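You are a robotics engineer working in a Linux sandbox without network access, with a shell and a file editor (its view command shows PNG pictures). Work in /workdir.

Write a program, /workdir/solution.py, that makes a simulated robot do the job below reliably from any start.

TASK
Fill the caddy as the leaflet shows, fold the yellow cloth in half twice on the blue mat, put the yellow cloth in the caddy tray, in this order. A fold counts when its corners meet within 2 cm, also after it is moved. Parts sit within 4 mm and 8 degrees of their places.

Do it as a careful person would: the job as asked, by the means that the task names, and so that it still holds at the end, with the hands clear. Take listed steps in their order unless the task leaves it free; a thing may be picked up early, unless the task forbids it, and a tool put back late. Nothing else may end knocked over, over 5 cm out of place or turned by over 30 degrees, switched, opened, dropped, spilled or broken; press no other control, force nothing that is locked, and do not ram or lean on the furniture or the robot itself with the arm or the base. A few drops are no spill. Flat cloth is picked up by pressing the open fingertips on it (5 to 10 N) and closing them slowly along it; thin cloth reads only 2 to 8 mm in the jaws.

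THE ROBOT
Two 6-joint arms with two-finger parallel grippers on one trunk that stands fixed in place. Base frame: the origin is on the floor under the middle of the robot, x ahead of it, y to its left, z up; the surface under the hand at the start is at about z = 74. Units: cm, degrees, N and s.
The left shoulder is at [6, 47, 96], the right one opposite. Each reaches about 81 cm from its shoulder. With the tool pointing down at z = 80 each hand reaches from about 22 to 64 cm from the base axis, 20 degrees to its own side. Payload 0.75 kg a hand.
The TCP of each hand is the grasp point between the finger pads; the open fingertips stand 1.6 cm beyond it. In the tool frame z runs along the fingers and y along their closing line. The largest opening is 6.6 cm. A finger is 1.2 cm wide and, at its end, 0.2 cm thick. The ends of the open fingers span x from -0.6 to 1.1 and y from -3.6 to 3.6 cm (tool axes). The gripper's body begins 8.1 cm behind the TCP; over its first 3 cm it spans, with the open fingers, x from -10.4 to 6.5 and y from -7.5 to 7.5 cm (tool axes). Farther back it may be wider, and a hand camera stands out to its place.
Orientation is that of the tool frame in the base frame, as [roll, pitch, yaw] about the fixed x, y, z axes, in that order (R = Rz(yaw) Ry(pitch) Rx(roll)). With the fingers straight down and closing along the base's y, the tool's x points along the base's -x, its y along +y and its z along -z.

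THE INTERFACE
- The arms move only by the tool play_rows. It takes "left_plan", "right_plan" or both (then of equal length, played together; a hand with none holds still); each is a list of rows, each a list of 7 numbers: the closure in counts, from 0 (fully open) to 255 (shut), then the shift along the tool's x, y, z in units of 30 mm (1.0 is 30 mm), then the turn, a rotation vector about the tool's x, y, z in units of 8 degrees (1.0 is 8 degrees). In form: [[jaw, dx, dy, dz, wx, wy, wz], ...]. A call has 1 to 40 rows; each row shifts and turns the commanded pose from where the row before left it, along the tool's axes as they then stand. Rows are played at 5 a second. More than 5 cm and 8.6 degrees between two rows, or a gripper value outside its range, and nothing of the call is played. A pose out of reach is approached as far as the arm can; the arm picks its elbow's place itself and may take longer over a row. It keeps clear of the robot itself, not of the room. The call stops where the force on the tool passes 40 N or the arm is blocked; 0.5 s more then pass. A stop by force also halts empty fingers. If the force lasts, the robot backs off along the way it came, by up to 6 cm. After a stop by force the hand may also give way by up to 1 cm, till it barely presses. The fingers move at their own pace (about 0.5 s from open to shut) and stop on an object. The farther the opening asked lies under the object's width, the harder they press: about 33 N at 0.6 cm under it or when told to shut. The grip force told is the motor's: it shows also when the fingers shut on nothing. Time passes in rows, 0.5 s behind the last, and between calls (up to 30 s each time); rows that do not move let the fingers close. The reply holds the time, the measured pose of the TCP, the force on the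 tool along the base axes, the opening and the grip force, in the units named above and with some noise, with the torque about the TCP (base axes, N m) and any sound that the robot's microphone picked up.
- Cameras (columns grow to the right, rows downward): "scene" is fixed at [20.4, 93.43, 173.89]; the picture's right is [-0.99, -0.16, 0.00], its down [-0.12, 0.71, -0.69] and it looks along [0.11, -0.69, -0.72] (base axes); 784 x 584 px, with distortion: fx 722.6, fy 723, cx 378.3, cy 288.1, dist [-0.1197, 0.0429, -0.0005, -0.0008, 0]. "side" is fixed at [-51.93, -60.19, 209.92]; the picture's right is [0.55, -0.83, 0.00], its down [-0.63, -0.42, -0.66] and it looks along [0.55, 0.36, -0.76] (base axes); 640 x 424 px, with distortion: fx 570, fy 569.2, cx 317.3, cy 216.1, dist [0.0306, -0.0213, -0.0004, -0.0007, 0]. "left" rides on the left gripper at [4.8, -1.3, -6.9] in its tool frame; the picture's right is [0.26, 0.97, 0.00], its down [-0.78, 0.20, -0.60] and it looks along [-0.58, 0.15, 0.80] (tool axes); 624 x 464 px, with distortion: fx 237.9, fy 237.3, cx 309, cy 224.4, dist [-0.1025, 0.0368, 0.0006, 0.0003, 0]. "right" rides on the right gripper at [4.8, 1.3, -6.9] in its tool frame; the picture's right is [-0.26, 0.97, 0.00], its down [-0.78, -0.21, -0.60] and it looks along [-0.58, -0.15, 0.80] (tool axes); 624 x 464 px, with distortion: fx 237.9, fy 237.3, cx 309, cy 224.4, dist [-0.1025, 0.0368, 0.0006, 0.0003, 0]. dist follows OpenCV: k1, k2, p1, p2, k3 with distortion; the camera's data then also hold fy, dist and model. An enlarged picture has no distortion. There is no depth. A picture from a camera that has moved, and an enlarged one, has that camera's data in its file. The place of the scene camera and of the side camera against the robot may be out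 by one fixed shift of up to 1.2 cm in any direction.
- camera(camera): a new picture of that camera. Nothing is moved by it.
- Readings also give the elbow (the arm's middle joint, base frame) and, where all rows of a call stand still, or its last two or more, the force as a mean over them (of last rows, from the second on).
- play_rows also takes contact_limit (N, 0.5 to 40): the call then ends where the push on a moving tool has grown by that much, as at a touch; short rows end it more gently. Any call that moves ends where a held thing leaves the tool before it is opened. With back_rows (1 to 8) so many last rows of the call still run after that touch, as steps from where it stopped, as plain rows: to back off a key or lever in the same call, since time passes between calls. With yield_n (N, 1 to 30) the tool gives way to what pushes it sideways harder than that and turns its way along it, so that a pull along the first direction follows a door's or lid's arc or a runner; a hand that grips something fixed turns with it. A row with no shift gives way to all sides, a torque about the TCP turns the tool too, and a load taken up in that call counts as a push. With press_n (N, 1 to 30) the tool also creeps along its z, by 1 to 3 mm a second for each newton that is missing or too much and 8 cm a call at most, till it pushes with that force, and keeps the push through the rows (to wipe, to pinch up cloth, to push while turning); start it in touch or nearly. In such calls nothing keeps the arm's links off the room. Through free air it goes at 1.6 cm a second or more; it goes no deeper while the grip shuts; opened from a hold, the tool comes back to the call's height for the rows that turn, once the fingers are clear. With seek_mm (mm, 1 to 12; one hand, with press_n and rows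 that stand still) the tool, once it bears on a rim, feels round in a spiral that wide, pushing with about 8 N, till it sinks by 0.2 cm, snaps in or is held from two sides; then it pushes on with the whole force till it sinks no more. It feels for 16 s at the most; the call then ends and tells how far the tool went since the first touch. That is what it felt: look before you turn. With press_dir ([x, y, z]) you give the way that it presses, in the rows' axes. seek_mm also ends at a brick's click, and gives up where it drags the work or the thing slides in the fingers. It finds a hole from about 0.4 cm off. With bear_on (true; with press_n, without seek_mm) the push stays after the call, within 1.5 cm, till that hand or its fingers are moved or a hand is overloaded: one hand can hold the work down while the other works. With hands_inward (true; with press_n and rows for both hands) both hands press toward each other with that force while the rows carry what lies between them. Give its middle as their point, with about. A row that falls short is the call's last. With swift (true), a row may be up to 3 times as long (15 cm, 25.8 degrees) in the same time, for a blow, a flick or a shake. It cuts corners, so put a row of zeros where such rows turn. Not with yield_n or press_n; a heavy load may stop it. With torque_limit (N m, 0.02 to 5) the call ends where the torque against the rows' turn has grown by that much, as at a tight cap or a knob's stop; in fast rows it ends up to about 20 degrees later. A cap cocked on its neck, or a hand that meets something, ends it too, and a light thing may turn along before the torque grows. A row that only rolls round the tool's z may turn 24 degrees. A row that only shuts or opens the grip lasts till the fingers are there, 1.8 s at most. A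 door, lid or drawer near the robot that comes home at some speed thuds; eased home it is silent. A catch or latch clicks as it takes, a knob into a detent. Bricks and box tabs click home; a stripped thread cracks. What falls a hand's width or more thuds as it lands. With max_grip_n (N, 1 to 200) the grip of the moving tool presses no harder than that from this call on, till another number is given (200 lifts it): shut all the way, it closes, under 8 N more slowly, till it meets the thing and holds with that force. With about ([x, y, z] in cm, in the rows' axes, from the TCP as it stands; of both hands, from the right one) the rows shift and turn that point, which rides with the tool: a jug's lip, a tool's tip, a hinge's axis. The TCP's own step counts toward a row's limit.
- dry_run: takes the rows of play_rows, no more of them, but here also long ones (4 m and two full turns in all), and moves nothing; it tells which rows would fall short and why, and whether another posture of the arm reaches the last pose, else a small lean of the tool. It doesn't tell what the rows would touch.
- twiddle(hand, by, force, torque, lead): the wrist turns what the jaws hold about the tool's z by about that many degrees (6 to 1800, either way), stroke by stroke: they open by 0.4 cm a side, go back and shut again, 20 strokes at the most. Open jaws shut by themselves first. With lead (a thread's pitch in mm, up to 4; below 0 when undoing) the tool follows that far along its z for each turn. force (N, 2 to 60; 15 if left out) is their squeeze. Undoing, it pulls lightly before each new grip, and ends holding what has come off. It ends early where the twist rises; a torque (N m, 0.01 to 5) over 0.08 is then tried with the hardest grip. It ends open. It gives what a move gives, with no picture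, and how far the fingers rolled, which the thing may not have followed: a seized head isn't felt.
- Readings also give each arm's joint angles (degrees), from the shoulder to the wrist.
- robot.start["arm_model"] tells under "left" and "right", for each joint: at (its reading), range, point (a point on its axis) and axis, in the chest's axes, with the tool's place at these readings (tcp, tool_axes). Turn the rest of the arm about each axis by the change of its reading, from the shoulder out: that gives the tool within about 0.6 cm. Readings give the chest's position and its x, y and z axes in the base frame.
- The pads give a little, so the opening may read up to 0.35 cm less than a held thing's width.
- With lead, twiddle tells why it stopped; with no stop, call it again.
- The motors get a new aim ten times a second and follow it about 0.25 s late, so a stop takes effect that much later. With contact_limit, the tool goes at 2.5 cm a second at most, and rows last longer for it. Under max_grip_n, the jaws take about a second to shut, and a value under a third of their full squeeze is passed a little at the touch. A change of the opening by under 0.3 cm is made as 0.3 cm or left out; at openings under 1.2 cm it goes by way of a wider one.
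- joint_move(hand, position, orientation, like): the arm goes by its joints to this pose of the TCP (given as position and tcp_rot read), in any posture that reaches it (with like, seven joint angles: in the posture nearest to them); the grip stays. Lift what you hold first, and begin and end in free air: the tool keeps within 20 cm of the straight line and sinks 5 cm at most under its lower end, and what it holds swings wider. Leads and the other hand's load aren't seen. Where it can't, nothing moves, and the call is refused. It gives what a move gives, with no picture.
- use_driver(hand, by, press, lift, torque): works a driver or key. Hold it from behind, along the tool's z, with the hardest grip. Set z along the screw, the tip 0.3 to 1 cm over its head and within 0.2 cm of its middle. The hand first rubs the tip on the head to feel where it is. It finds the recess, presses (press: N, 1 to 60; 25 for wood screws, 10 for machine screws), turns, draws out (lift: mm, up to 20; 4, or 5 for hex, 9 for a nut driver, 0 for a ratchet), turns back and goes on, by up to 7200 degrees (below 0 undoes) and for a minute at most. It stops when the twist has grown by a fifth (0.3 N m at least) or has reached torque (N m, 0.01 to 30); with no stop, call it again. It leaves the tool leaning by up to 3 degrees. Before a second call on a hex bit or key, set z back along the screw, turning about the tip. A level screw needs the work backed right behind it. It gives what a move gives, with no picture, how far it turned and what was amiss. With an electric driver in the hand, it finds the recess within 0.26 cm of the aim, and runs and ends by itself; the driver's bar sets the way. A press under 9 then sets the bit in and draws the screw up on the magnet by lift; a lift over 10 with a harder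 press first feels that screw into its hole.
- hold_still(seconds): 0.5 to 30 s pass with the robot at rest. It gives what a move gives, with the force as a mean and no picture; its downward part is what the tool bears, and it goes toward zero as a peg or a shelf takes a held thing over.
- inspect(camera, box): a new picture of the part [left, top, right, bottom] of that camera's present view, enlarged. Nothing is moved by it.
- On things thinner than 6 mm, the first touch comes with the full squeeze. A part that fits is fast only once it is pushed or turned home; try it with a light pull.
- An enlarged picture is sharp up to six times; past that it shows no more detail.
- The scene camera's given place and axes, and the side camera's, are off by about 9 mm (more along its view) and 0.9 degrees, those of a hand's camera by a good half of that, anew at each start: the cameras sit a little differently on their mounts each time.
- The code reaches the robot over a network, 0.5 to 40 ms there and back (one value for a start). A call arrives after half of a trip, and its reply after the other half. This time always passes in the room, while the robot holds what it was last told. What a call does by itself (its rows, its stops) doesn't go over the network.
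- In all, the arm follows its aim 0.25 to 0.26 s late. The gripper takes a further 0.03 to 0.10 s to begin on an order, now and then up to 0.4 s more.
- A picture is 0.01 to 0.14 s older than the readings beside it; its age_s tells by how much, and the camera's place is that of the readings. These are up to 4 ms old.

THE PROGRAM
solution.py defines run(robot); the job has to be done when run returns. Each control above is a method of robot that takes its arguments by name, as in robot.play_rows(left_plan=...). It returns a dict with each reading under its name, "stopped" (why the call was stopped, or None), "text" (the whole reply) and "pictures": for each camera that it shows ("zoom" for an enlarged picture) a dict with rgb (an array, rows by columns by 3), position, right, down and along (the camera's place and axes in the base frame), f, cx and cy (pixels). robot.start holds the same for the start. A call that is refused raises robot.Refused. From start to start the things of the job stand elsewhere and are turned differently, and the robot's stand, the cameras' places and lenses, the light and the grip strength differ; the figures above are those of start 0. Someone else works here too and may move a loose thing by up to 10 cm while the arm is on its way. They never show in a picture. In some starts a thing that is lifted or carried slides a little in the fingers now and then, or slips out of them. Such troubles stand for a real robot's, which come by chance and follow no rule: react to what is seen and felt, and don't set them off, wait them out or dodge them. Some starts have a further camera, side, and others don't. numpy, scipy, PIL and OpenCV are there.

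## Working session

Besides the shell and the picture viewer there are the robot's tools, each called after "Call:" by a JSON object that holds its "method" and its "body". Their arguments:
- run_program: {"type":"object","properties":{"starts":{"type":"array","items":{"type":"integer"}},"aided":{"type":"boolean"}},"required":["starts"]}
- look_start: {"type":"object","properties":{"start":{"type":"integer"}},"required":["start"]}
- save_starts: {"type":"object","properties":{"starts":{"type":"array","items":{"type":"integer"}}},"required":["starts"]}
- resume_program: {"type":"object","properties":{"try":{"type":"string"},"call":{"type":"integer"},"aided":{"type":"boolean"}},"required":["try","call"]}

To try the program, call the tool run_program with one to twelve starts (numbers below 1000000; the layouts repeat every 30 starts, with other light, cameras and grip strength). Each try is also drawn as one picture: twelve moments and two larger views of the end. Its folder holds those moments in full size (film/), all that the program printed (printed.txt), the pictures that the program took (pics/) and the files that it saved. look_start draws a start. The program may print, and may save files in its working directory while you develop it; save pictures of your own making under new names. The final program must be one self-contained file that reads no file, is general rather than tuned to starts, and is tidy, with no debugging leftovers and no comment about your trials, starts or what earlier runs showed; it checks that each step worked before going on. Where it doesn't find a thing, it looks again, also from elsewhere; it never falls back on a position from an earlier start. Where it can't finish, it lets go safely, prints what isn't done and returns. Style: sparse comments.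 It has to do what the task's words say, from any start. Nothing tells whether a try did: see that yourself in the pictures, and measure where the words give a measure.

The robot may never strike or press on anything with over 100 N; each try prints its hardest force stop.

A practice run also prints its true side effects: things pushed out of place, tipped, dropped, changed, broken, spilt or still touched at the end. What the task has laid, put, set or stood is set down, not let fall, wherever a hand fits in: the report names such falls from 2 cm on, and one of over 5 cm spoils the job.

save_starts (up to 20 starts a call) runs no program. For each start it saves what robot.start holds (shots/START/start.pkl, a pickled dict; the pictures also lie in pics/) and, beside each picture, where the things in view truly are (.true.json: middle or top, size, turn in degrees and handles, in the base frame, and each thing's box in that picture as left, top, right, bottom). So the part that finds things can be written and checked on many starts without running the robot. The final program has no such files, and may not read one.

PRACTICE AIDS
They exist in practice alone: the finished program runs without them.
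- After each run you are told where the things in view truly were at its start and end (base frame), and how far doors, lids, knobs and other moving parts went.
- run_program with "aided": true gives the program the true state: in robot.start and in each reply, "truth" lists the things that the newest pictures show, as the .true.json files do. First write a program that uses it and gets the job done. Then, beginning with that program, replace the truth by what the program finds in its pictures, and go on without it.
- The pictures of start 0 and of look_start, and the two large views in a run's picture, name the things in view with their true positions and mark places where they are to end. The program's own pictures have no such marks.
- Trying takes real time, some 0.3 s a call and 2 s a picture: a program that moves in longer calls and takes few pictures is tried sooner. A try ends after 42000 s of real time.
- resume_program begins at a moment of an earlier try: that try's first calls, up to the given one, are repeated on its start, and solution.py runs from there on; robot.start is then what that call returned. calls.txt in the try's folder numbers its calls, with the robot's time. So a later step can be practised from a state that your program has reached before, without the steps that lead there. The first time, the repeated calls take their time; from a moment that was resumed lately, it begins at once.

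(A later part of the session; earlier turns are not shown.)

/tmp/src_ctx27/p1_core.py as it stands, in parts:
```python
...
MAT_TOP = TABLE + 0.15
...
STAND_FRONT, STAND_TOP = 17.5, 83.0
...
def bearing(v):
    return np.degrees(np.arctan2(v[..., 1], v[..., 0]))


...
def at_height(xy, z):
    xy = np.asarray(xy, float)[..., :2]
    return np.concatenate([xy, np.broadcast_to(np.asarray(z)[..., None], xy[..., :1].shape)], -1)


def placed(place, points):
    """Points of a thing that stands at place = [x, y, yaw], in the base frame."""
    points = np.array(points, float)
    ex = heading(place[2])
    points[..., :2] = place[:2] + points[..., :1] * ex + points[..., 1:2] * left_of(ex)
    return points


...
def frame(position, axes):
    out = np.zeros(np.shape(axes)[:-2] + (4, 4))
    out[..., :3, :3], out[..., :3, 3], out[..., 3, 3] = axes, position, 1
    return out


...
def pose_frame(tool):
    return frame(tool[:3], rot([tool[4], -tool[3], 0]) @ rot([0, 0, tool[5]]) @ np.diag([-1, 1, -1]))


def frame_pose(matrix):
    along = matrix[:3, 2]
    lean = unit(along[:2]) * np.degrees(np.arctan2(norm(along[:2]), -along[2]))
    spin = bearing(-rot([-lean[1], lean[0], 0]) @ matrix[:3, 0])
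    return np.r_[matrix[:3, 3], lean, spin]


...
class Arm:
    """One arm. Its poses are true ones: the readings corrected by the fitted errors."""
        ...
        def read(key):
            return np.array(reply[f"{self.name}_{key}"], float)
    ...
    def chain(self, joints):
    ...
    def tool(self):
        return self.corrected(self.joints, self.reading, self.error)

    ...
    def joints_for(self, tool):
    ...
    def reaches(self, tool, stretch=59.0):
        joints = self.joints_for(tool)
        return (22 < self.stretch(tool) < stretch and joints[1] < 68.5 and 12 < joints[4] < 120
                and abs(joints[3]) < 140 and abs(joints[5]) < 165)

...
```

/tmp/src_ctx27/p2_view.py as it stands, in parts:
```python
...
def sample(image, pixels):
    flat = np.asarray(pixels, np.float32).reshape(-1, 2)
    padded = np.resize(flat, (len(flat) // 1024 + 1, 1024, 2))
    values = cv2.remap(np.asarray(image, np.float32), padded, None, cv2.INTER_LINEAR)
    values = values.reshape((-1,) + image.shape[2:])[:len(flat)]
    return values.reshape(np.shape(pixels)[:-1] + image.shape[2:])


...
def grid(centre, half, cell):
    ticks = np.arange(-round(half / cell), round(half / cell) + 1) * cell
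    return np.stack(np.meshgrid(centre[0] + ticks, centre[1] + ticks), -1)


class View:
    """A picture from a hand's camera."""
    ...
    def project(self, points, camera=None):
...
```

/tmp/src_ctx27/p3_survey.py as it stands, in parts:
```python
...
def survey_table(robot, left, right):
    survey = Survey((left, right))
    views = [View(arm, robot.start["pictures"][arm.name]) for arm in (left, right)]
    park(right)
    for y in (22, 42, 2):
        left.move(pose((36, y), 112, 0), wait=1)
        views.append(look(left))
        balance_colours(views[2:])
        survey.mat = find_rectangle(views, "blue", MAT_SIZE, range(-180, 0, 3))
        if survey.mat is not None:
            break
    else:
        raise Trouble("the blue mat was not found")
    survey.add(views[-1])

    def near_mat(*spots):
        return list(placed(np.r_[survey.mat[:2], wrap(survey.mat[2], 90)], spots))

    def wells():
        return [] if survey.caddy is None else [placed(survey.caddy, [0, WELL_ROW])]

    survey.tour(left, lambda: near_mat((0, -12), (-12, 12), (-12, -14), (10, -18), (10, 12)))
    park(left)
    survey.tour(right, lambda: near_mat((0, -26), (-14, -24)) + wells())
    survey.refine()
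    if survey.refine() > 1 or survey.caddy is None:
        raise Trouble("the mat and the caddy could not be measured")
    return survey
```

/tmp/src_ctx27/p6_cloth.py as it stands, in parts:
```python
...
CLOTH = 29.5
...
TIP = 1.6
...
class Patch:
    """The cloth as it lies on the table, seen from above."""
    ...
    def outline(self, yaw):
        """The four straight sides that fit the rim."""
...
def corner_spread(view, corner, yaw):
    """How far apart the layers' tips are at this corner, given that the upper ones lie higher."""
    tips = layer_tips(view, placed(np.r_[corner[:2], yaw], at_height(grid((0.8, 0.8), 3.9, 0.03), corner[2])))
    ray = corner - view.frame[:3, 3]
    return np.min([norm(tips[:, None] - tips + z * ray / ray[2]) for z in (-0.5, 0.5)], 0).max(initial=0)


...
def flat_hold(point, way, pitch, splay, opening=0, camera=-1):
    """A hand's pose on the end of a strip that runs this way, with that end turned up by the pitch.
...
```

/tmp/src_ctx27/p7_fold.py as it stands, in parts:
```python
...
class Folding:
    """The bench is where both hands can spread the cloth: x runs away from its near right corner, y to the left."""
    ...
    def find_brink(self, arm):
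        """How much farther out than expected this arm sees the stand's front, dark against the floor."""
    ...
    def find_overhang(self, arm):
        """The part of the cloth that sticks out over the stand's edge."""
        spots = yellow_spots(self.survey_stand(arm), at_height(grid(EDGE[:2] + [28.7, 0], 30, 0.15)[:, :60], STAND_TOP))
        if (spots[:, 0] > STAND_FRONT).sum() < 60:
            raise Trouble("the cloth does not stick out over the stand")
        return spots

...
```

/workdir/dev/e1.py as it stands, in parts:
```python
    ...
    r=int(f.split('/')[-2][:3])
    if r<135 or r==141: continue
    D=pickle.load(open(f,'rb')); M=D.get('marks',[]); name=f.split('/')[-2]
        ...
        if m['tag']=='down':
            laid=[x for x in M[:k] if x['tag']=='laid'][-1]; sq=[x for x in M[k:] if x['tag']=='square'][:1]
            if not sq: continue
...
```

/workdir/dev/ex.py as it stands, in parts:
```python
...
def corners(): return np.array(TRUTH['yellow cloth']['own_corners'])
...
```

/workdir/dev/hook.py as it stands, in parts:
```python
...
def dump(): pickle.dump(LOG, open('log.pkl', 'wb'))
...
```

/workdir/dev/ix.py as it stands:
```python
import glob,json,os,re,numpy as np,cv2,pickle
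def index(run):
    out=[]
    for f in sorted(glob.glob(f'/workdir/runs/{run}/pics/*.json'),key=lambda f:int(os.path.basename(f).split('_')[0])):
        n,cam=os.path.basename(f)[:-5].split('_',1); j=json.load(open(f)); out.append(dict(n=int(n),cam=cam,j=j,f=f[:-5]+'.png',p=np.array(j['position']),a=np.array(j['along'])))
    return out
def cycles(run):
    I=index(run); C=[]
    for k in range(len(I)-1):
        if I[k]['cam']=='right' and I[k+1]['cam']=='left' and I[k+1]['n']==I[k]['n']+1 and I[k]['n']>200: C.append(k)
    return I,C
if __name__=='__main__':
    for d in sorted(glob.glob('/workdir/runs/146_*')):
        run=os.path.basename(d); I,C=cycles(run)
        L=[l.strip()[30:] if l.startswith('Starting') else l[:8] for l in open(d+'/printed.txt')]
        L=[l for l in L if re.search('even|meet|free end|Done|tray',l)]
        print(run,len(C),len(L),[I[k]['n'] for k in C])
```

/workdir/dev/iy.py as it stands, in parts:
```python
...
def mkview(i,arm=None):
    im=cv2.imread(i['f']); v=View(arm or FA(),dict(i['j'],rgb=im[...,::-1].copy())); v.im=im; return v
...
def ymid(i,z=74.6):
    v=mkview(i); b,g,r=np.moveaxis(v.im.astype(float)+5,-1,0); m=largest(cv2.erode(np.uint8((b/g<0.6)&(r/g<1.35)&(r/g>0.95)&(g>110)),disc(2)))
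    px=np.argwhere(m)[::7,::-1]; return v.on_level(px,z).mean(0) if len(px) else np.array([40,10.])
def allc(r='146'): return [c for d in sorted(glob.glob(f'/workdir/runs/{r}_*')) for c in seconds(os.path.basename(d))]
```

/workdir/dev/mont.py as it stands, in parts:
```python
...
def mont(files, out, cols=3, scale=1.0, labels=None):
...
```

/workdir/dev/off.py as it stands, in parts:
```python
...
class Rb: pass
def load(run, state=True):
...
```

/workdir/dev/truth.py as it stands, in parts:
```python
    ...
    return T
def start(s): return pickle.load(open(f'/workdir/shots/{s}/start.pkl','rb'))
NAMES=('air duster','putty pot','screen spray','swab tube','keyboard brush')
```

View /workdir/view/a.png

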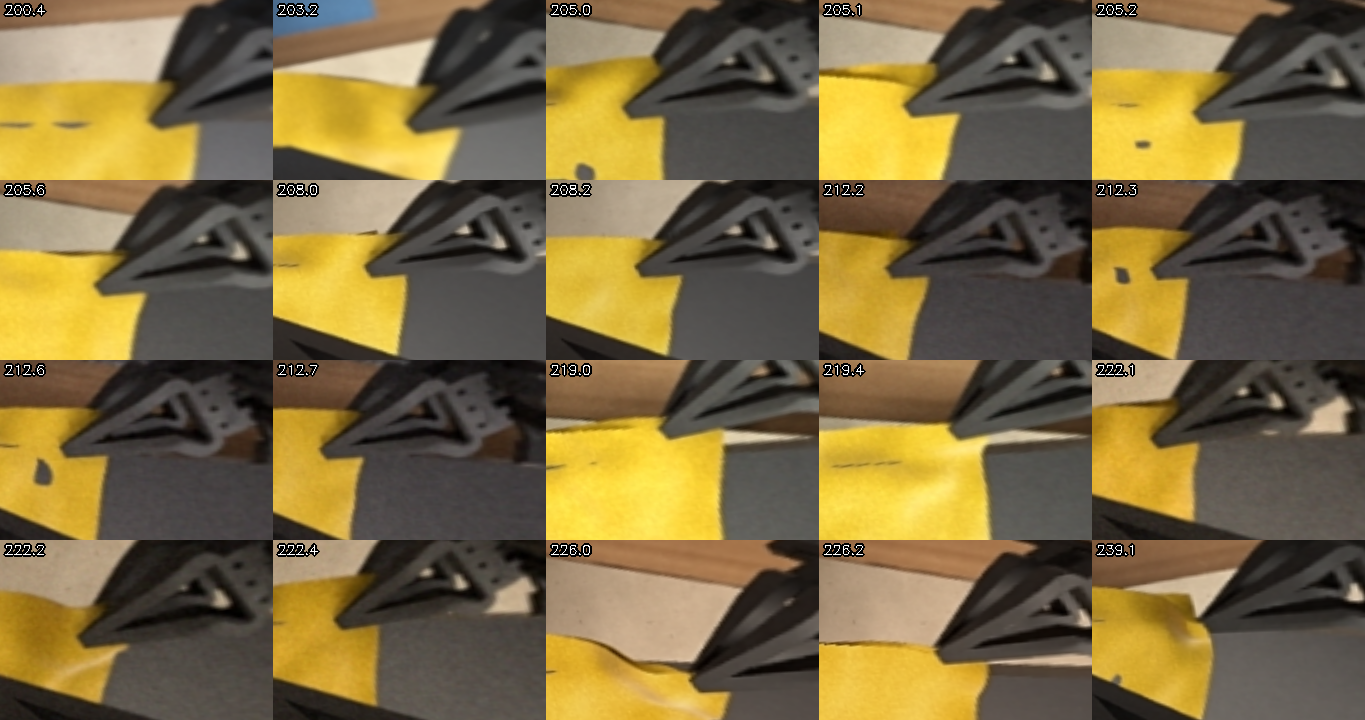

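View /workdir/view/b.png

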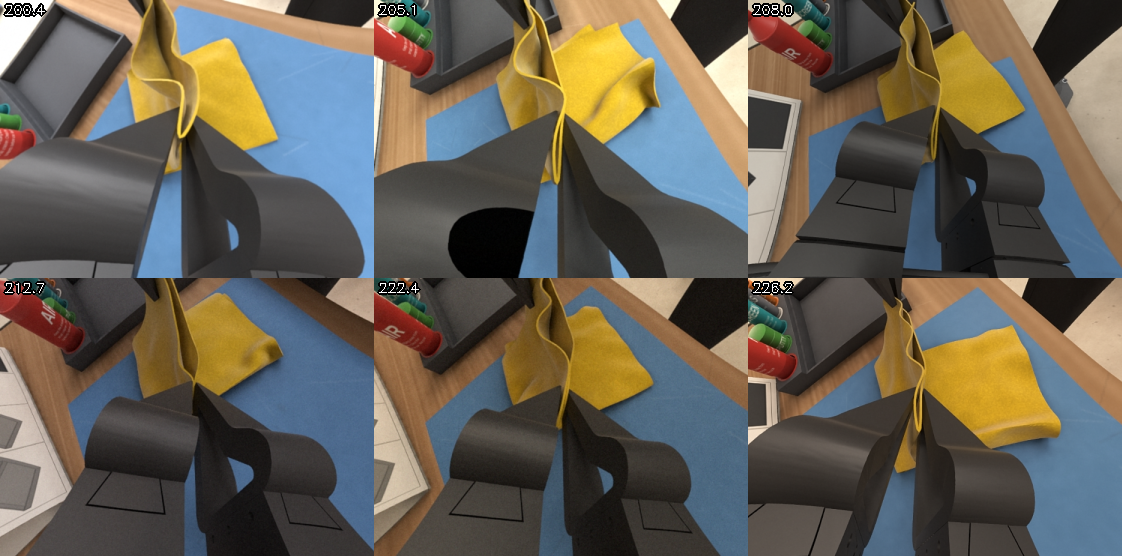

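```bash
cd /workdir; sed -i "s/if r<135 or r==141: continue/if r<135 or r==141: continue/; s/m\['shift'\]/m.get('shift',-1)/; s/m\['slant'\]/m.get('slant',0)/; s/e\['shift'\]/e.get('shift',-1)/" dev/e1.py; sed -i "s/laid=\[x for x in M\[:k\] if x\['tag'\]=='laid'\]\[-1\]/laid=[x for x in M[:k] if x['tag']=='laid'][-1]/; s/e=\[x for x in M\[:k\] if x\['tag'\]=='end' and x\['y'\]<2\]\[-1\]/e=([dict(out=0,droop=0)]+[x for x in M[:k] if x['tag']=='end' and x['y']<2])[-1]/" dev/e1.py; sed -i '2i np.set_printoptions(precision=1)' dev/e1.py; python3 dev/e1.py 2>&1 | cut -c1-1800; grep -h "robot's body" runs/13[2-9]*/log.txt runs/140*/log.txt | cut -c1-190 | awk 'NR%12==0'; grep -c "robot's body" runs/13[2-9]*/log.txt runs/14*/log.txt | grep -v ":0" | sed 's/runs.//; s/.log.txt//' | tr '\n' ' '; cat src/p3_survey.py | sed -n 1,400p | grep -n "def \|class " 
```

```text
135_start130 2 free@laid [ 0.2 -0.4] @sq [ 0.2 -0.3] tip [3.1 2.6] held-tip@down [-0.4 -1.6] top@sq [ 0.4 -0.1] sh -1.0 out 2.5 dr 0.2
135_start131 1 free@laid [ 0.3 -2.2] @sq [ 0.2 -2.4] tip [3.3 2.1] held-tip@down [-0.6 -2.3] top@sq [ 0.2 -0.9] sh -1.0 out 1.6 dr 2.2
135_start133 3 free@laid [ 1.4 -0.3] @sq [ 0.3 -0.3] tip [2.6 2.9] held-tip@down [-1.  -1.1] top@sq [-0.4  1.1] sh -1.0 out 2.8 dr 1.9
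135_start134 3 free@laid [ 0.7 -0.5] @sq [ 0.5 -0.7] tip [3.1 2.1] held-tip@down [-1.6 -0.9] top@sq [-1.6 -0.7] sh -1.0 out 3.2 dr 1.5
135_start147 3 free@laid [ 0.4 -0.2] @sq [ 0.3 -0.3] tip [2.7 2.8] held-tip@down [-0.8 -1. ] top@sq [0.  0.8] sh -1.0 out 2.6 dr 0.4
138_start131 1 free@laid [ 0.5 -0.1] @sq [ 0.6 -0.2] tip [3.4 1.8] held-tip@down [ 0.7 -2.9] top@sq [ 1.7 -1.3] sh 0.7 out 2.3 dr 1.2
138_start132 1 free@laid [-0.6  0.2] @sq [-0.7  0.2] tip [3.5 1.9] held-tip@down [-1.7 -0.6] top@sq [-0.1 -0.3] sh 0.1 out 2.8 dr 1.9
138_start135 1 free@laid [1.3 0.8] @sq [1.3 0.4] tip [3.4 1.9] held-tip@down [ 0.2 -0.1] top@sq [1.9 1. ] sh 1.0 out 1.6 dr 0.4
138_start139 1 free@laid [0.9 0.6] @sq [0.9 0.7] tip [3.4 1.9] held-tip@down [ 0.1 -0.6] top@sq [2.  0.3] sh 0.8 out 1.4 dr 1.8
138_start141 1 free@laid [ 0.4 -0.1] @sq [ 0.4 -0.2] tip [3.4 1.8] held-tip@down [-0.1 -1.1] top@sq [ 2.4 -0.1] sh 1.0 out 2.5 dr 1.6
138_start149 1 free@laid [3.  1.1] @sq [2.8 1.1] tip [3.4 1.9] held-tip@down [-0.2 -0.4] top@sq [1.9 0.8] sh 1.3 out 3.1 dr 2.2
138_start150 1 free@laid [-0.1 -0.2] @sq [-0.2 -0.2] tip [3.5 1.7] held-tip@down [-1.  -2.2] top@sq [ 0.1 -1.8] sh 0.0 out 2.5 dr 1.3
138_start150 2 free@laid [ 0.8 -1.3] @sq [ 0.1 -1.3] tip [3.5 1.5] held-tip@down [-1.3 -1.5] top@sq [ 0.5 -1.5] sh 0.0 out 2.3 dr 1.9
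138_start158 1 free@laid [0.1 0.5] @sq [-0.6  0.5] tip [3.1 2.4] held-tip@down [-0.7 -1.3] top@sq [-0.1  0.9] sh 0.0 out 2.8 dr 0.2
138_start173 1 free@laid [ 0.1 -0. ] @sq [-1.4 -3. ] tip [3.4 1.8] held-tip@down [-1.4 -0.5] top@sq [-1.2 -2.9] sh 0.2 out 2.6 dr 1.2
140_start181 1 free@laid [-0.1  0.1] @sq [-0.1  0.1] tip [2.7 2.3] held-tip@down [-1.  -2.1] top@sq [-0.7 -0.4] sh 0.0 out 2.6 dr 1.3
140_start181 2 free@laid [0.2 0.5] @sq [-0.   0.6] tip [2.6 2.2] held-tip@down [-0.9 -0.4] top@sq [-0.2  0.9] sh 0.0 out 2.6 dr 2.0
140_start182 1 free@laid [-0.7  0.7] @sq [-1.7  0.6] tip [2.4 2.6] held-tip@down [-2. -1.] top@sq [-1.6  1.4] sh 0.0 out 3.5 dr 0.8
140_start182 2 free@laid [-0.2  0.1] @sq [-1.5  0.4] tip [2.5 2.4] held-tip@down [-1.7 -1.7] top@sq [-1.2  0.1] sh 0.0 out 3.5 dr 1.3
140_start183 1 free@laid [0.6 0.2] @sq [0.5 0.3] tip [2.6 2.3] held-tip@down [-0.9 -0.8] top@sq [-0.3  0.4] sh 0.1 out 2.2 dr 1.5
140_start185 1 free@laid [0.3 0.3] @sq [0.4 0.1] tip [2.6 2.1] held-tip@down [ 0.2 -2.8] top@sq [ 1.6 -1.3] sh 0.7 out 2.6 dr 1.5
140_start185 3 free@laid [0.8 1.2] @sq [0.3 1.1] tip [2.5 2.3] held-tip@down [-0.7 -0.9] top@sq [0.1 0.6] sh 0.7 out 2.3 dr 1.8
140_start187 2 free@laid [-0.3  0.2] @sq [-0.6  0.2] tip [2.6 2.3] held-tip@down [-2.3 -1.1] top@sq [-1.8 -0.2] sh 0.0 out 3.4 dr 1.9
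140_start189 1 free@laid [ 0.3 -0.3] @sq [ 0.8 -2.9] tip [2.9 1.6] held-tip@down [-0.5 -2.7] top@sq [ 1.5 -3.3] sh 1.2 out 2.5 dr 1.8
140_start189 2 free@laid [-0.4  1.1] @sq [-1.  -1.7] tip [2.5 2.3] held-tip@down [ 0.2 -1.9] top@sq [ 0.4 -2.7] sh 1.2 out 2.5 dr 1.2
140_start190 1 free@laid [-0.2  0.5] @sq [-0.4  0. ] tip [2.6 2.1] held-tip@down [ 0.2 -2.2] top@sq [ 0.3 -0.5] sh 0.4 out 1.4 dr 2.8
140_start192 1 free@laid [0.5 4.2] @sq [-1.9  4. ] tip [2.4 2.5] held-tip@down [0.2 6.8] top@sq [1.2 9.1] sh 0.0 out 3.1 dr 2.5
140_start192 2 free@laid [ 0.5 -0.1] @sq [-1.6  0.2] tip [2.7 2.1] held-tip@down [-1.9 -0.7] top@sq [-0.9  1.2] sh 0.0 out 3.4 dr 3.0
140_start193 1 free@laid [0.2 0.2] @sq [0.2 0.2] tip [2.5 2.4] held-tip@down [-1.  -1.2] top@sq [-0.9  0.4] sh 0.6 out 2.0 dr 2.2
140_start194 1 free@laid [-0.   0.8] @sq [-0.5  0.8] tip [2.3 2.4] held-tip@down [-1.  -0.8] top@sq [-0.7  0.3] sh 0.5 out 2.9 dr 1.8
140_start199 1 free@laid [0.7 0.7] @sq [0.6 0.6] tip [2.8 2.3] held-tip@down [-0.3 -0.4] top@sq [0.9 0.7] sh 0.6 out 1.9 dr 1.6
0.3 141l 4/4 sl15 | 0.3 194r 4/7 sl0 | 0.3 194l 4/4 sl15 | 0.3 148l 4/4 sl-5 | 0.3 135l 4/4 sl15 | 0.4 140r 3/4 sl15 | 0.4 190r 3/6 sl15 | 0.5 131r 3/3 sl-5 | 0.6 185l 7/8 sl-7 | 0.6 193r 3/4 sl15 | 0.6 199r 3/4 sl15 | 0.6 149l 7/7 sl-5 | 0.7 185r 7/9 sl15 | 0.7 141r 4/4 sl-2 | 0.7 135r 4/6 sl30 | 0.8 139r 4/4 sl15 | 0.8 189r 6/7 sl-5 | 0.9 149r 7/8 sl-10 | 1.0 199l 3/3 sl15 | 1.0 139l 4/4 sl15 | 1.2 154r 2/2 sl15
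small 193 232 45
[596 992 1968] TEXT right hand out of reach, approached as far as the arm can: row 1 (row 1: the arm would meet the robot's body; short by 0.4 cm and 0.0 degrees) | right joints allow a turn
[373 584 991] STOP play_rows stopped in row 6 (right hand): the arm was blocked (arm near the robot's body); the commanded pose is now the measured one
[623 1088 2749] TEXT left hand out of reach, approached as far as the arm can: row 5 (row 5: the arm would meet the robot's body; short by 0.4 cm and 0.0 degrees) | left joints allow a turn 
[449 733 1489] TEXT right hand out of reach, approached as far as the arm can: row 5 (row 5: the arm would meet the robot's body; short by 0.4 cm and 0.0 degrees) | right joints allow a turn
[618 1015 2324] TEXT right hand out of reach, approached as far as the arm can: row 1 (row 1: the arm would meet the robot's body; short by 0.4 cm and 0.0 degrees) | right joints allow a tur
[513 828 1717] TEXT right hand out of reach, approached as far as the arm can: row 1 (row 1: the arm would meet the robot's body; short by 1.6 cm and 6.0 degrees) | right joints allow a turn
[320 530 1107] TEXT right hand out of reach, approached as far as the arm can: row 1 (row 1: the arm would meet the robot's body; short by 1.0 cm and 4.0 degrees) | right joints allow a turn
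[354 582 1308] TEXT right hand out of reach, approached as far as the arm can: row 1 (row 1: the arm would meet the robot's body; short by 0.5 cm and 0.0 degrees) | right joints allow a turn
[692 1178 3384] TEXT right hand out of reach, approached as far as the arm can: row 3 (row 3: the arm would meet the robot's body; short by 0.4 cm and 0.0 degrees) | right joints allow a tur
134_start55:9 135_start130:7 135_start131:16 135_start132:7 135_start133:3 135_start134:4 135_start139:1 135_start141:13 135_start148:9 135_start149:12 138_start135:6 138_start139:5 138_start141:2 138_start149:8 138_start150:2 138_start154:2 138_start173:1 140_start182:1 140_start185:1 140_start189:3 140_start190:1 140_start199:4 7:def balance_colours(views):
14:def find_rectangle(views, colour, size, yaws, near=(50, 0), span=75):
29:def border(size):
36:def edge_marks(view, thing, colour, place, points, outward, span):
53:def mat_marks(view, mat, span):
58:def silhouette(view, caddy):
64:def wall_marks(view, caddy, span):
68:def ring(item, count=16):
72:def find_caddy(view):
94:def rim_marks(view, caddy, span, items=ITEMS):
117:def mark_misfit(points, cameras, rays, normals):
123:def seek_caddy(views, near):
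137:def track_caddy(view, caddy):
146:        def misfit(place):
153:class Survey:
160:    def __init__(self, arms):
164:    def tour(self, arm, sights):
174:    def add(self, view):
185:    def refine(self):
191:    def fit(self):
204:        def misfit(x):
224:def within_reach(arm, tool):
230:def travel(arm, tool):
237:def park(arm):
243:def survey_table(robot, left, right):
258:    def near_mat(*spots):
261:    def wells():
```

Call:
{"method": "save_starts", "body": {"starts": [200,203,205,208,210,212,215,217,219,222,226,239]}}

```text
shots/200: start.pkl, pics/000_scene.true.json, pics/000_right.true.json, pics/000_left.true.json, pics/000_side.true.json
shots/203: start.pkl, pics/000_scene.true.json, pics/000_right.true.json, pics/000_left.true.json, pics/000_side.true.json
shots/205: start.pkl, pics/000_scene.true.json, pics/000_right.true.json, pics/000_left.true.json, pics/000_side.true.json
shots/208: start.pkl, pics/000_scene.true.json, pics/000_right.true.json, pics/000_left.true.json, pics/000_side.true.json
shots/210: start.pkl, pics/000_scene.true.json, pics/000_right.true.json, pics/000_left.true.json, pics/000_side.true.json
shots/212: start.pkl, pics/000_scene.true.json, pics/000_right.true.json, pics/000_left.true.json, pics/000_side.true.json
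shots/215: start.pkl, pics/000_scene.true.json, pics/000_right.true.json, pics/000_left.true.json, pics/000_side.true.json
shots/217: start.pkl, pics/000_scene.true.json, pics/000_right.true.json, pics/000_left.true.json, pics/000_side.true.json
shots/219: start.pkl, pics/000_scene.true.json, pics/000_right.true.json, pics/000_left.true.json, pics/000_side.true.json
shots/222: start.pkl, pics/000_scene.true.json, pics/000_right.true.json, pics/000_left.true.json, pics/000_side.true.json
shots/226: start.pkl, pics/000_scene.true.json, pics/000_right.true.json, pics/000_left.true.json, pics/000_side.true.json
shots/239: start.pkl, pics/000_scene.true.json, pics/000_right.true.json, pics/000_left.true.json, pics/000_side.true.json
```

```bash
cd /workdir; sed -n 153,290p src/p3_survey.py; cat > dev/e2.py <<'E'
exec(open('/workdir/dev/iy.py').read())
out={}
for d in sorted(glob.glob('/workdir/runs/146_*'))[int(sys.argv[1])::2]:
    run=os.path.basename(d); s=run[-3:]; st=pickle.load(open(f'/workdir/shots/{s}/start.pkl','rb')); rb=Rb(); rb.start=st
    A={n:Arm(rb,n) for n in ('left','right')}; mounts={n:np.linalg.inv(A[n].reading)@View(A[n],st['pictures'][n]).reading for n in A}
    Q=[i for i in index(run) if i['n']>0]
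    def look(arm):
        i=Q.pop(0); assert i['cam']==arm.name
        v=mkview(i,arm); e=arm.error; arm.error=0*e; arm.reading=v.reading@np.linalg.inv(mounts[arm.name]); arm.joints=v.joints=arm.joints_for(frame_pose(arm.reading)); arm.error=e
        return v
    follow=lambda *a,**k: None
    Arm.play=lambda *a,**k: {'stopped':None}
    try:
        S=survey_table(rb,A['left'],A['right'])
    except Exception as e: print(s,'ERR',repr(e)); continue
    pickle.dump(dict(L=A['left'].error,R=A['right'].error,bal=(A['left'].balance,A['right'].balance),mat=S.mat,caddy=S.caddy,mounts=mounts,start={k:v for k,v in st.items() if k!='pictures'}),open(d+'/cal.pkl','wb'))
    print(s,Q[0]['n'],np.round(A['right'].error[:9],1),np.round(A['left'].error[:9],1))
E
(python3 dev/e2.py 0 & python3 dev/e2.py 1; wait) 2>&1 | tail -30
```

```text
class Survey:
    """Fits the places of mat and caddy together with the errors of both arms and their cameras."""

    # distance, spin, lean outward, lean sideways
    STANCES = ((42, 0, 0, 0), (34, 65, -5, 0), (28, 60, 25, 25), (28, -25, 15, 30), (40, 0, 50, 0),
               (28, 25, 15, -30), (28, -60, 25, -25), (34, -65, -5, 0), (26, 0, -15, 0), (26, 0, 30, 0))

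    def __init__(self, arms):
        self.arms, self.views, self.marks = arms, [], []
        self.mat = self.caddy = None

    def tour(self, arm, sights):
        for index, (distance, spin, out, aside) in enumerate(self.STANCES):
            sight = sights()[index % len(sights())]
            ahead = arm.outward(sight)
            stance = facing(at_height(sight, TABLE), distance, bearing(ahead) + spin,
                            out * ahead + aside * left_of(ahead))
            stance[2] = max(stance[2], CLEAR)
            arm.move(within_reach(arm, stance), wait=1)
            self.add(look(arm))

    def add(self, view):
        self.views.append(view)
        balance_colours([seen for seen in self.views if seen.arm is view.arm])
        self.marks.append(mat_marks(view, self.mat, 35))
        self.fit()
        if self.caddy is None:
            self.caddy = find_caddy(view)
        if self.caddy is not None:
            self.marks.append(rim_marks(view, self.caddy, 14))
            self.fit()

    def refine(self):
        self.marks = [mat_marks(view, self.mat, 4) for view in self.views]
        if self.caddy is not None:
            self.marks += [find(view, self.caddy, 5) for view in self.views for find in (rim_marks, wall_marks)]
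        return self.fit()

    def fit(self):
        groups = []
        for number, arm in enumerate(self.arms):
            for thing in ("mat", "caddy"):
                marks = [m for m in self.marks if m.view.arm is arm and m.thing == thing and len(m.points)]
                if marks:
                    groups.append((number, thing, np.array([m.view.joints for m in marks]),
                                   np.array([m.view.reading for m in marks]),
                                   np.repeat(range(len(marks)), [len(m.points) for m in marks]),
                                   *(np.concatenate(part) for part in list(zip(*marks))[2:])))
        if not groups:
            return np.inf

        def misfit(x):
            places, errors = {"mat": x[:3], "caddy": x[3:6]}, x[6:].reshape(2, -1)
            return np.concatenate([
                mark_misfit(placed(places[thing], points),
                            self.arms[number].camera(joints, readings, errors[number])[index], rays, normals)
                for number, thing, joints, readings, index, points, rays, normals in groups])

        places = np.r_[self.mat, np.zeros(3) if self.caddy is None else self.caddy]
        errors = np.concatenate([arm.error for arm in self.arms])
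        x, _ = robust_fit(misfit, np.r_[places, errors], np.r_[places, 0 * errors],
                          np.r_[[10] * 6, Arm.ERROR_SPREAD, Arm.ERROR_SPREAD], 0.4)
        self.mat, self.caddy = x[:3], None if self.caddy is None else x[3:6]
        for arm, error in zip(self.arms, x[6:].reshape(2, -1)):
            arm.error = error
        return np.median(np.abs(misfit(x)))


CLEAR = TABLE + 19


def within_reach(arm, tool):
    """The pose, drawn toward the shoulder or pushed from it as far as the arm needs."""
    options = (shifted(tool, way * size * arm.outward(tool)) for size in range(60) for way in (-1, 1))
    return next((option for option in options if arm.reaches(option, 57)), tool)


def travel(arm, tool):
    """Go there over the top of everything on the table."""
    arm.untangle()
    if arm.move(raised(arm.pose, CLEAR), raised(tool, CLEAR), tool, wait=1):
        raise Trouble(f"the {arm.name} arm was stopped on its way")


def park(arm):
    rest = pose((30, 48 * arm.side), 106, 0)
    if norm(arm.pose[:3] - rest[:3]) > 4:
        travel(arm, rest)


def survey_table(robot, left, right):
    survey = Survey((left, right))
    views = [View(arm, robot.start["pictures"][arm.name]) for arm in (left, right)]
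    park(right)
    for y in (22, 42, 2):
        left.move(pose((36, y), 112, 0), wait=1)
        views.append(look(left))
        balance_colours(views[2:])
        survey.mat = find_rectangle(views, "blue", MAT_SIZE, range(-180, 0, 3))
        if survey.mat is not None:
            break
    else:
        raise Trouble("the blue mat was not found")
    survey.add(views[-1])

    def near_mat(*spots):
        return list(placed(np.r_[survey.mat[:2], wrap(survey.mat[2], 90)], spots))

    def wells():
        return [] if survey.caddy is None else [placed(survey.caddy, [0, WELL_ROW])]

    survey.tour(left, lambda: near_mat((0, -12), (-12, 12), (-12, -14), (10, -18), (10, 12)))
    park(left)
    survey.tour(right, lambda: near_mat((0, -26), (-14, -24)) + wells())
    survey.refine()
    if survey.refine() > 1 or survey.caddy is None:
        raise Trouble("the mat and the caddy could not be measured")
    return survey

200 58 [ 0.  -0.   0.2  0.   0.6  0.3  0.1  0.   0. ] [-0.6 -0.1  0.1  2.   0.3 -0.  -0.1 -0.1  0.1]
205 58 [ 0.7  0.1  0.2 -3.4  0.  -2.3 -0.1  0.1 -0.1] [-0.1 -0.1  0.4 -1.  -1.7 -0.3  0.1 -0.1  0.1]
210 58 [ 0.2  0.1  0.   1.2 -2.2  6.5 -0.  -0.   0.1] [ 0.  -0.4  0.3  1.5  0.   0.4  0.   0.1  0.1]
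215 58 [-0.6 -0.5  0.5  1.  -0.3 -0.8  0.  -0.2  0.2] [ 0.6 -0.1 -0.6 -2.6 -0.2  1.3 -0.   0.2 -0. ]
219 58 [-1.4  0.5  0.   5.  -0.3 -3.3  0.2 -0.3  0.1] [-0.4  0.5  0.2  0.8 -2.   3.7 -0.3  0.3  0.1]
226 58 [-1.   0.1  0.1  2.7  2.1 -1.   0.3 -0.1  0.1] [-0.8 -0.2 -0.2  1.4 -0.9 -2.1 -0.3  0.2  0. ]
203 58 [-0.1 -0.6  0.3 -1.5  2.  -0.6  0.2  0.   0.1] [-1.1  0.1 -0.5  1.1 -1.3  0.4 -0.2 -0.  -0. ]
208 58 [ 0.8 -0.2 -0.2 -3.7 -0.2 -2.1 -0.2  0.1 -0. ] [ 0.3  0.1 -0.3 -1.6 -0.6  0.9  0.2 -0.1  0. ]
212 58 [-0.2 -0.3 -0.1  0.9 -3.7  1.1 -0.2 -0.2  0.1] [ 1.4 -0.2 -0.4 -3.8 -1.5 -3.3  0.2  0.2 -0. ]
217 58 [-0.1  0.1  0.3 -1.8 -0.9 -3.6 -0.  -0.   0. ] [ 0.1  0.1  0.  -2.3 -3.7  0.6  0.   0.   0.1]
222 58 [-0.6 -0.5  0.2 -0.5  0.1  1.9  0.1 -0.   0. ] [ 0.  -0.4 -0.1 -2.5 -3.2  1.5 -0.1  0.  -0.1]
239 58 [-1.3  0.2 -0.1  3.5  1.7 -0.8  0.1 -0.5 -0. ] [ 1.   0.3 -0.2 -4.9 -0.5 -1.8 -0.1  0.5  0. ]
```

```bash
cd /workdir; cat >> dev/iy.py <<'E'
CAL={}
def cal(run):
    if run not in CAL:
        K=pickle.load(open(f'/workdir/runs/{run}/cal.pkl','rb')); rb=Rb(); rb.start=K['start']; A={n:Arm(rb,n) for n in ('left','right')}
        A['left'].error,A['right'].error=K['L'],K['R']; A['left'].balance,A['right'].balance=K['bal']; K['A']=A; CAL[run]=K
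    return CAL[run]
def cview(i,I=None):
    K=cal(i['f'].split('/')[3]); src=i
    if i['cam']=='zoom': src=I[[x['n'] for x in I].index(i['n'])-1]
    arm=K['A'][src['cam']]; v=mkview(i,arm); e=arm.error; arm.error=0*e
    axes=Rotation.from_matrix(np.transpose([src['j'][k] for k in ("right","down","along")])).as_matrix()
    arm.reading=frame(src['p'],axes)@np.linalg.inv(K['mounts'][arm.name]); arm.joints=v.joints=arm.joints_for(frame_pose(arm.reading)); arm.error=e; v.tool=arm.tool
    return v
def crect(v,centre,half,cell,z=74.6,yaw=0):
    g=grid((0,0),half,cell); sp=placed(np.array([*centre[:2],yaw]),np.stack([-g[...,1],-g[...,0]],-1))
    return np.uint8(sample(v.im,v.project(at_height(sp,z))))
E
cat > dev/e3.py <<'E'
exec(open('/workdir/dev/iy.py').read())
np.set_printoptions(precision=1)
ims=[];labs=[]
for d in sorted(glob.glob('/workdir/runs/146_*')):
    run=os.path.basename(d); K=cal(run); s=run[-3:]
    for n,cam,y in (('right',-1,-8),('left',1,12)):
        arm=K['A'][n]; o=[]
        for pitch,sl in [(198,s_) for s_ in (-45,-20,0,15,30,45)]+[(180,20),(180,50)]:
            point=[STAND_FRONT+.6,y,STAND_TOP-(2 if pitch>190 else -1)]; tool=flat_hold(point,0,pitch,-sl*arm.side,6.6,cam)
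            off=(arm.chain(arm.joints_for(tool))@np.linalg.inv(pose_frame(tool))@[*point,1])[:3]-point
            o.append(('%4.1f'%off[0] if pitch>190 else '(%4.1f %4.1f)'%(off[0],off[2]))+(' ' if arm.reaches(tool,60) else '*'))
        print(s if n=='right' else '|',n[0],''.join(o),end=' ' if n=='right' else '')
    I=index(run); sv=[k for k,i in enumerate(I) if i['cam']!='zoom' and abs(i['p'][0]-22)<4 and 109<i['p'][2]<114 and abs(i['a'][1])>0.45 and i['n']>150][2:]
    st={'right':[0,0,0,0],'left':[0,0,0,0]}; k=0
    while k<len(sv):
        j=k
        while j+1<len(sv) and sv[j+1]==sv[j]+2 and I[sv[j+1]]['cam']==I[sv[k]]['cam']: j+=1
        cam=I[sv[k]]['cam']; last=sv[j]
        ok=last+2<len(I) and I[last+1]['p'][2]<92 and I[last+1]['cam']==cam and (I[last+2]['cam']!=cam) and (last+2 in sv if cam=='right' else True)
        st[cam][min(j-k,2) if ok else 3]+=1
        if not ok and cam=='right' and last+2<len(I):
            v=cview(I[sv[k]]); a=crect(v,(STAND_FRONT,-6),11,0.1,STAND_TOP)[60:140]
            f=cview(I[sv[k]+1]); g=grid((0,0),7.7,0.07); sp=np.stack([0*g[...,0]+STAND_FRONT+1.5,f.tool[1,3]+1+g[...,0],STAND_TOP-2-g[...,1]],-1)
            ims.append(np.vstack([a,np.uint8(sample(f.im,f.project(sp)))[60:160]])); labs.append(f"{s}/{I[sv[k]]['n']} x{j-k+1}")
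        k=j+1
    print(st['right'],st['left'])
mont(ims,'/workdir/view/a.png',6,1,labs)
E
python3 dev/e3.py
```

```text
200 r -0.1*-0.0* 0.0  0.1  0.1  0.1 ( 0.1 -0.1) ( 0.2 -0.1)  | l  0.1* 0.2* 0.4  0.6  0.7  0.9 ( 0.5  0.3) ( 0.8  0.2) [25, 0, 1, 0] [25, 0, 0, 1]
203 r -0.4*-0.3*-0.0  0.2  0.4  0.5 ( 0.3 -0.3) ( 0.6 -0.3)  | l  0.6* 0.6* 0.6  0.6  0.6  0.6 ( 0.4  0.6) ( 0.4  0.5) [10, 0, 0, 0] [10, 0, 0, 0]
205 r -0.0* 0.1* 0.4  0.6  0.8  1.0 ( 0.4  1.0) ( 0.9  0.9)  | l  0.2* 0.1*-0.0 -0.2 -0.3 -0.4 (-0.3  0.0) (-0.5  0.1) [36, 3, 0, 0] [37, 0, 1, 1]
208 r  0.1* 0.3* 0.5  0.7  0.9  1.1 ( 0.4  0.9) ( 0.9  0.8)  | l  0.0*-0.1*-0.3 -0.5 -0.7 -0.8 (-0.5 -0.3) (-0.8 -0.2) [43, 1, 0, 1] [42, 0, 0, 2]
210 r  0.2* 0.2* 0.1 -0.0 -0.1 -0.2 (-0.1  0.3) (-0.3  0.3)  | l -0.3*-0.2*-0.0  0.1  0.2  0.3 ( 0.0  0.1) ( 0.2  0.1) [9, 0, 0, 0] [9, 0, 0, 0]
212 r  0.3* 0.1*-0.2 -0.4 -0.7 -0.8 (-0.8  0.5) (-1.1  0.6)  | l -0.3*-0.6*-0.9 -1.2 -1.6 -1.8 (-1.2 -0.5) (-1.8 -0.5) [36, 0, 1, 1] [37, 0, 0, 0]
215 r -0.1*-0.2*-0.2 -0.3 -0.4 -0.5 (-0.3 -0.5) (-0.4 -0.4)  | l  0.3* 0.0*-0.3 -0.5 -0.8 -1.0 (-0.5 -0.6) (-0.9 -0.6) [7, 0, 0, 0] [6, 1, 0, 0]
217 r -0.3*-0.3*-0.2 -0.2 -0.2 -0.1 (-0.4  0.7) (-0.2  0.7)  | l  0.4* 0.2*-0.2 -0.5 -0.9 -1.1 (-0.8  0.5) (-1.4  0.5) [12, 0, 0, 0] [11, 0, 0, 2]
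219 r -0.1*-0.4*-0.8 -1.2 -1.6 -2.0 (-1.0 -1.0) (-1.8 -0.9)  | l  0.4* 0.4* 0.3  0.2  0.2  0.1 (-0.0  0.8) (-0.1  0.8) [17, 0, 1, 4] [17, 1, 0, 0]
222 r -0.6*-0.5*-0.4 -0.3 -0.2 -0.2 (-0.3 -0.0) (-0.2 -0.0)  | l  0.6* 0.3*-0.1 -0.5 -0.8 -1.1 (-0.7  0.4) (-1.2  0.5) [36, 7, 3, 2] [40, 3, 3, 0]
226 r -0.4*-0.4*-0.5 -0.5 -0.6 -0.8 (-0.2 -1.1) (-0.5 -1.1)  | l  0.4* 0.5* 0.6  0.7  0.8  0.8 ( 0.5  0.4) ( 0.7  0.4) [18, 3, 1, 8] [21, 1, 0, 0]
239 r -0.3*-0.4*-0.5 -0.7 -0.9 -1.1 (-0.4 -1.2) (-0.8 -1.1)  | l  0.4* 0.1*-0.3 -0.7 -1.0 -1.4 (-0.5 -0.7) (-1.2 -0.6) [29, 1, 0, 7] [29, 0, 0, 1]
```

View /workdir/view/a.png

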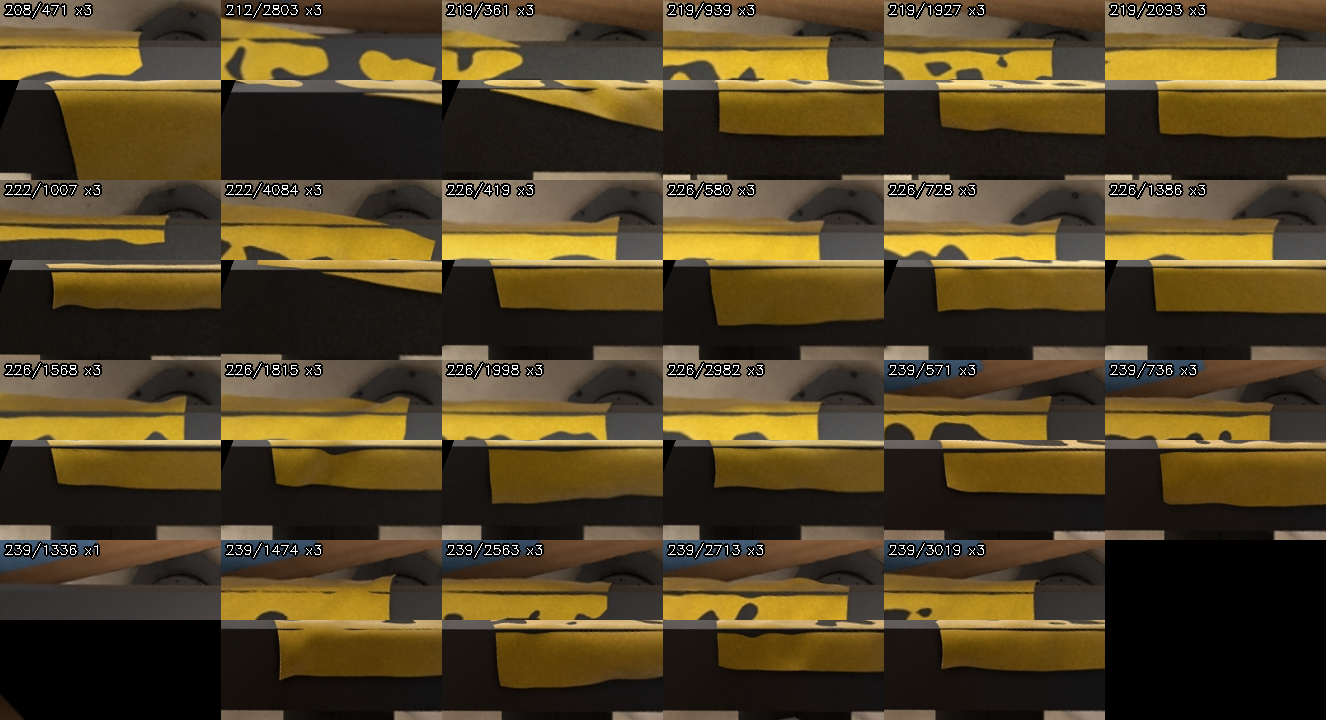

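```bash
cd /workdir; cat > dev/e4.py <<'E'
exec(open('/workdir/dev/iy.py').read())
np.set_printoptions(precision=1)
mark=lambda *a,**k: None; park=lambda a: None
F=Folding.__new__(Folding)
for d in sorted(glob.glob('/workdir/runs/146_*')):
    run=os.path.basename(d); K=cal(run); s=run[-3:]
    I=index(run); sv=[k for k,i in enumerate(I) if i['cam']!='zoom' and abs(i['p'][0]-22)<4 and 109<i['p'][2]<114 and abs(i['a'][1])>0.45 and i['n']>150]
    print(s,end=' '); K['brinks']={}
    for k,(n,cam,y) in zip(sv[:2],(('right',-1,-8),('left',1,12))):
        arm=K['A'][n]; F.survey_stand=lambda a: cview(I[k]); b=F.find_brink(arm); K['brinks'][n]=b
        point=[STAND_FRONT+.6,y,STAND_TOP-2]; tool=flat_hold(point,0,198,0,6.6,cam)
        off=(arm.chain(arm.joints_for(tool))@np.linalg.inv(pose_frame(tool))@[*point,1])[0]-point[0]
        outs=[]
        for j in sv[2:]:
            if I[j]['cam']==n and I[j-1]['cam']!=n and len(outs)<14:
                F.survey_stand=lambda a: cview(I[j])
                try: sp=F.find_overhang(arm)
                except Trouble: continue
                yy=np.percentile(sp[:,1],50+49.7*arm.side); outs.append(sp[np.abs(sp[:,1]-yy+2.4*arm.side)<.6,0].max(initial=0)-STAND_FRONT-b)
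        print('|',n[0],'brink %.2f clear %.2f out'%(b,0.65-off-b),np.percentile(outs,(20,50,80)),end=' ')
    print(); pickle.dump({k:v for k,v in K.items() if k!='A'},open(d+'/cal.pkl','wb'))
ims=[];labs=[];R={}
for c in allc():
    if not c['square']: continue
    v=cview(c['square']); near=ymid(c['square']); K=cal(c['run'])
    r,l=cview(c['laid'][0]),cview(c['laid'][1]); yaw=bearing((l.tool@[0,0,TIP,1]-r.tool@[0,0,TIP,1]))-90
    o=Patch([v],near,MAT_TOP+.5).outline(yaw); sq=np.r_[o.corners.mean(0),o.yaw]; R[c['name']]=dict(sq=sq,yaw=yaw,sides=o.sides)
    if not c['close']: print(c['name'],o.sides,end='; '); continue
    corner=placed(sq,[-CLOTH/4,-CLOTH/4,MAT_TOP+.5]); V=[cview(z,c['I']) for z in c['close']]
    sp=[corner_spread(z,corner,sq[2]) for z in V]
    ims.append(crect(V[1],placed(np.r_[corner[:2],sq[2]],[1.3,1.3]),3.3,0.04,corner[2],sq[2])); labs.append(c['name']+' %.1f %.1f %.1f'%tuple(sp))
pickle.dump(R,open('/tmp/R146.pkl','wb'))
mont(ims,'/workdir/view/a.png',8,1,labs)
E
python3 dev/e4.py
```

```text
200 Traceback (most recent call last):
  File "/workdir/dev/e4.py", line 10, in <module>
    arm=K['A'][n]; F.survey_stand=lambda a: cview(I[k]); b=F.find_brink(arm); K['brinks'][n]=b
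                                                           ~~~~~~~~~~~~^^^^^
  File "<string>", line 1917, in find_brink
AttributeError: 'Folding' object has no attribute 'left'
```

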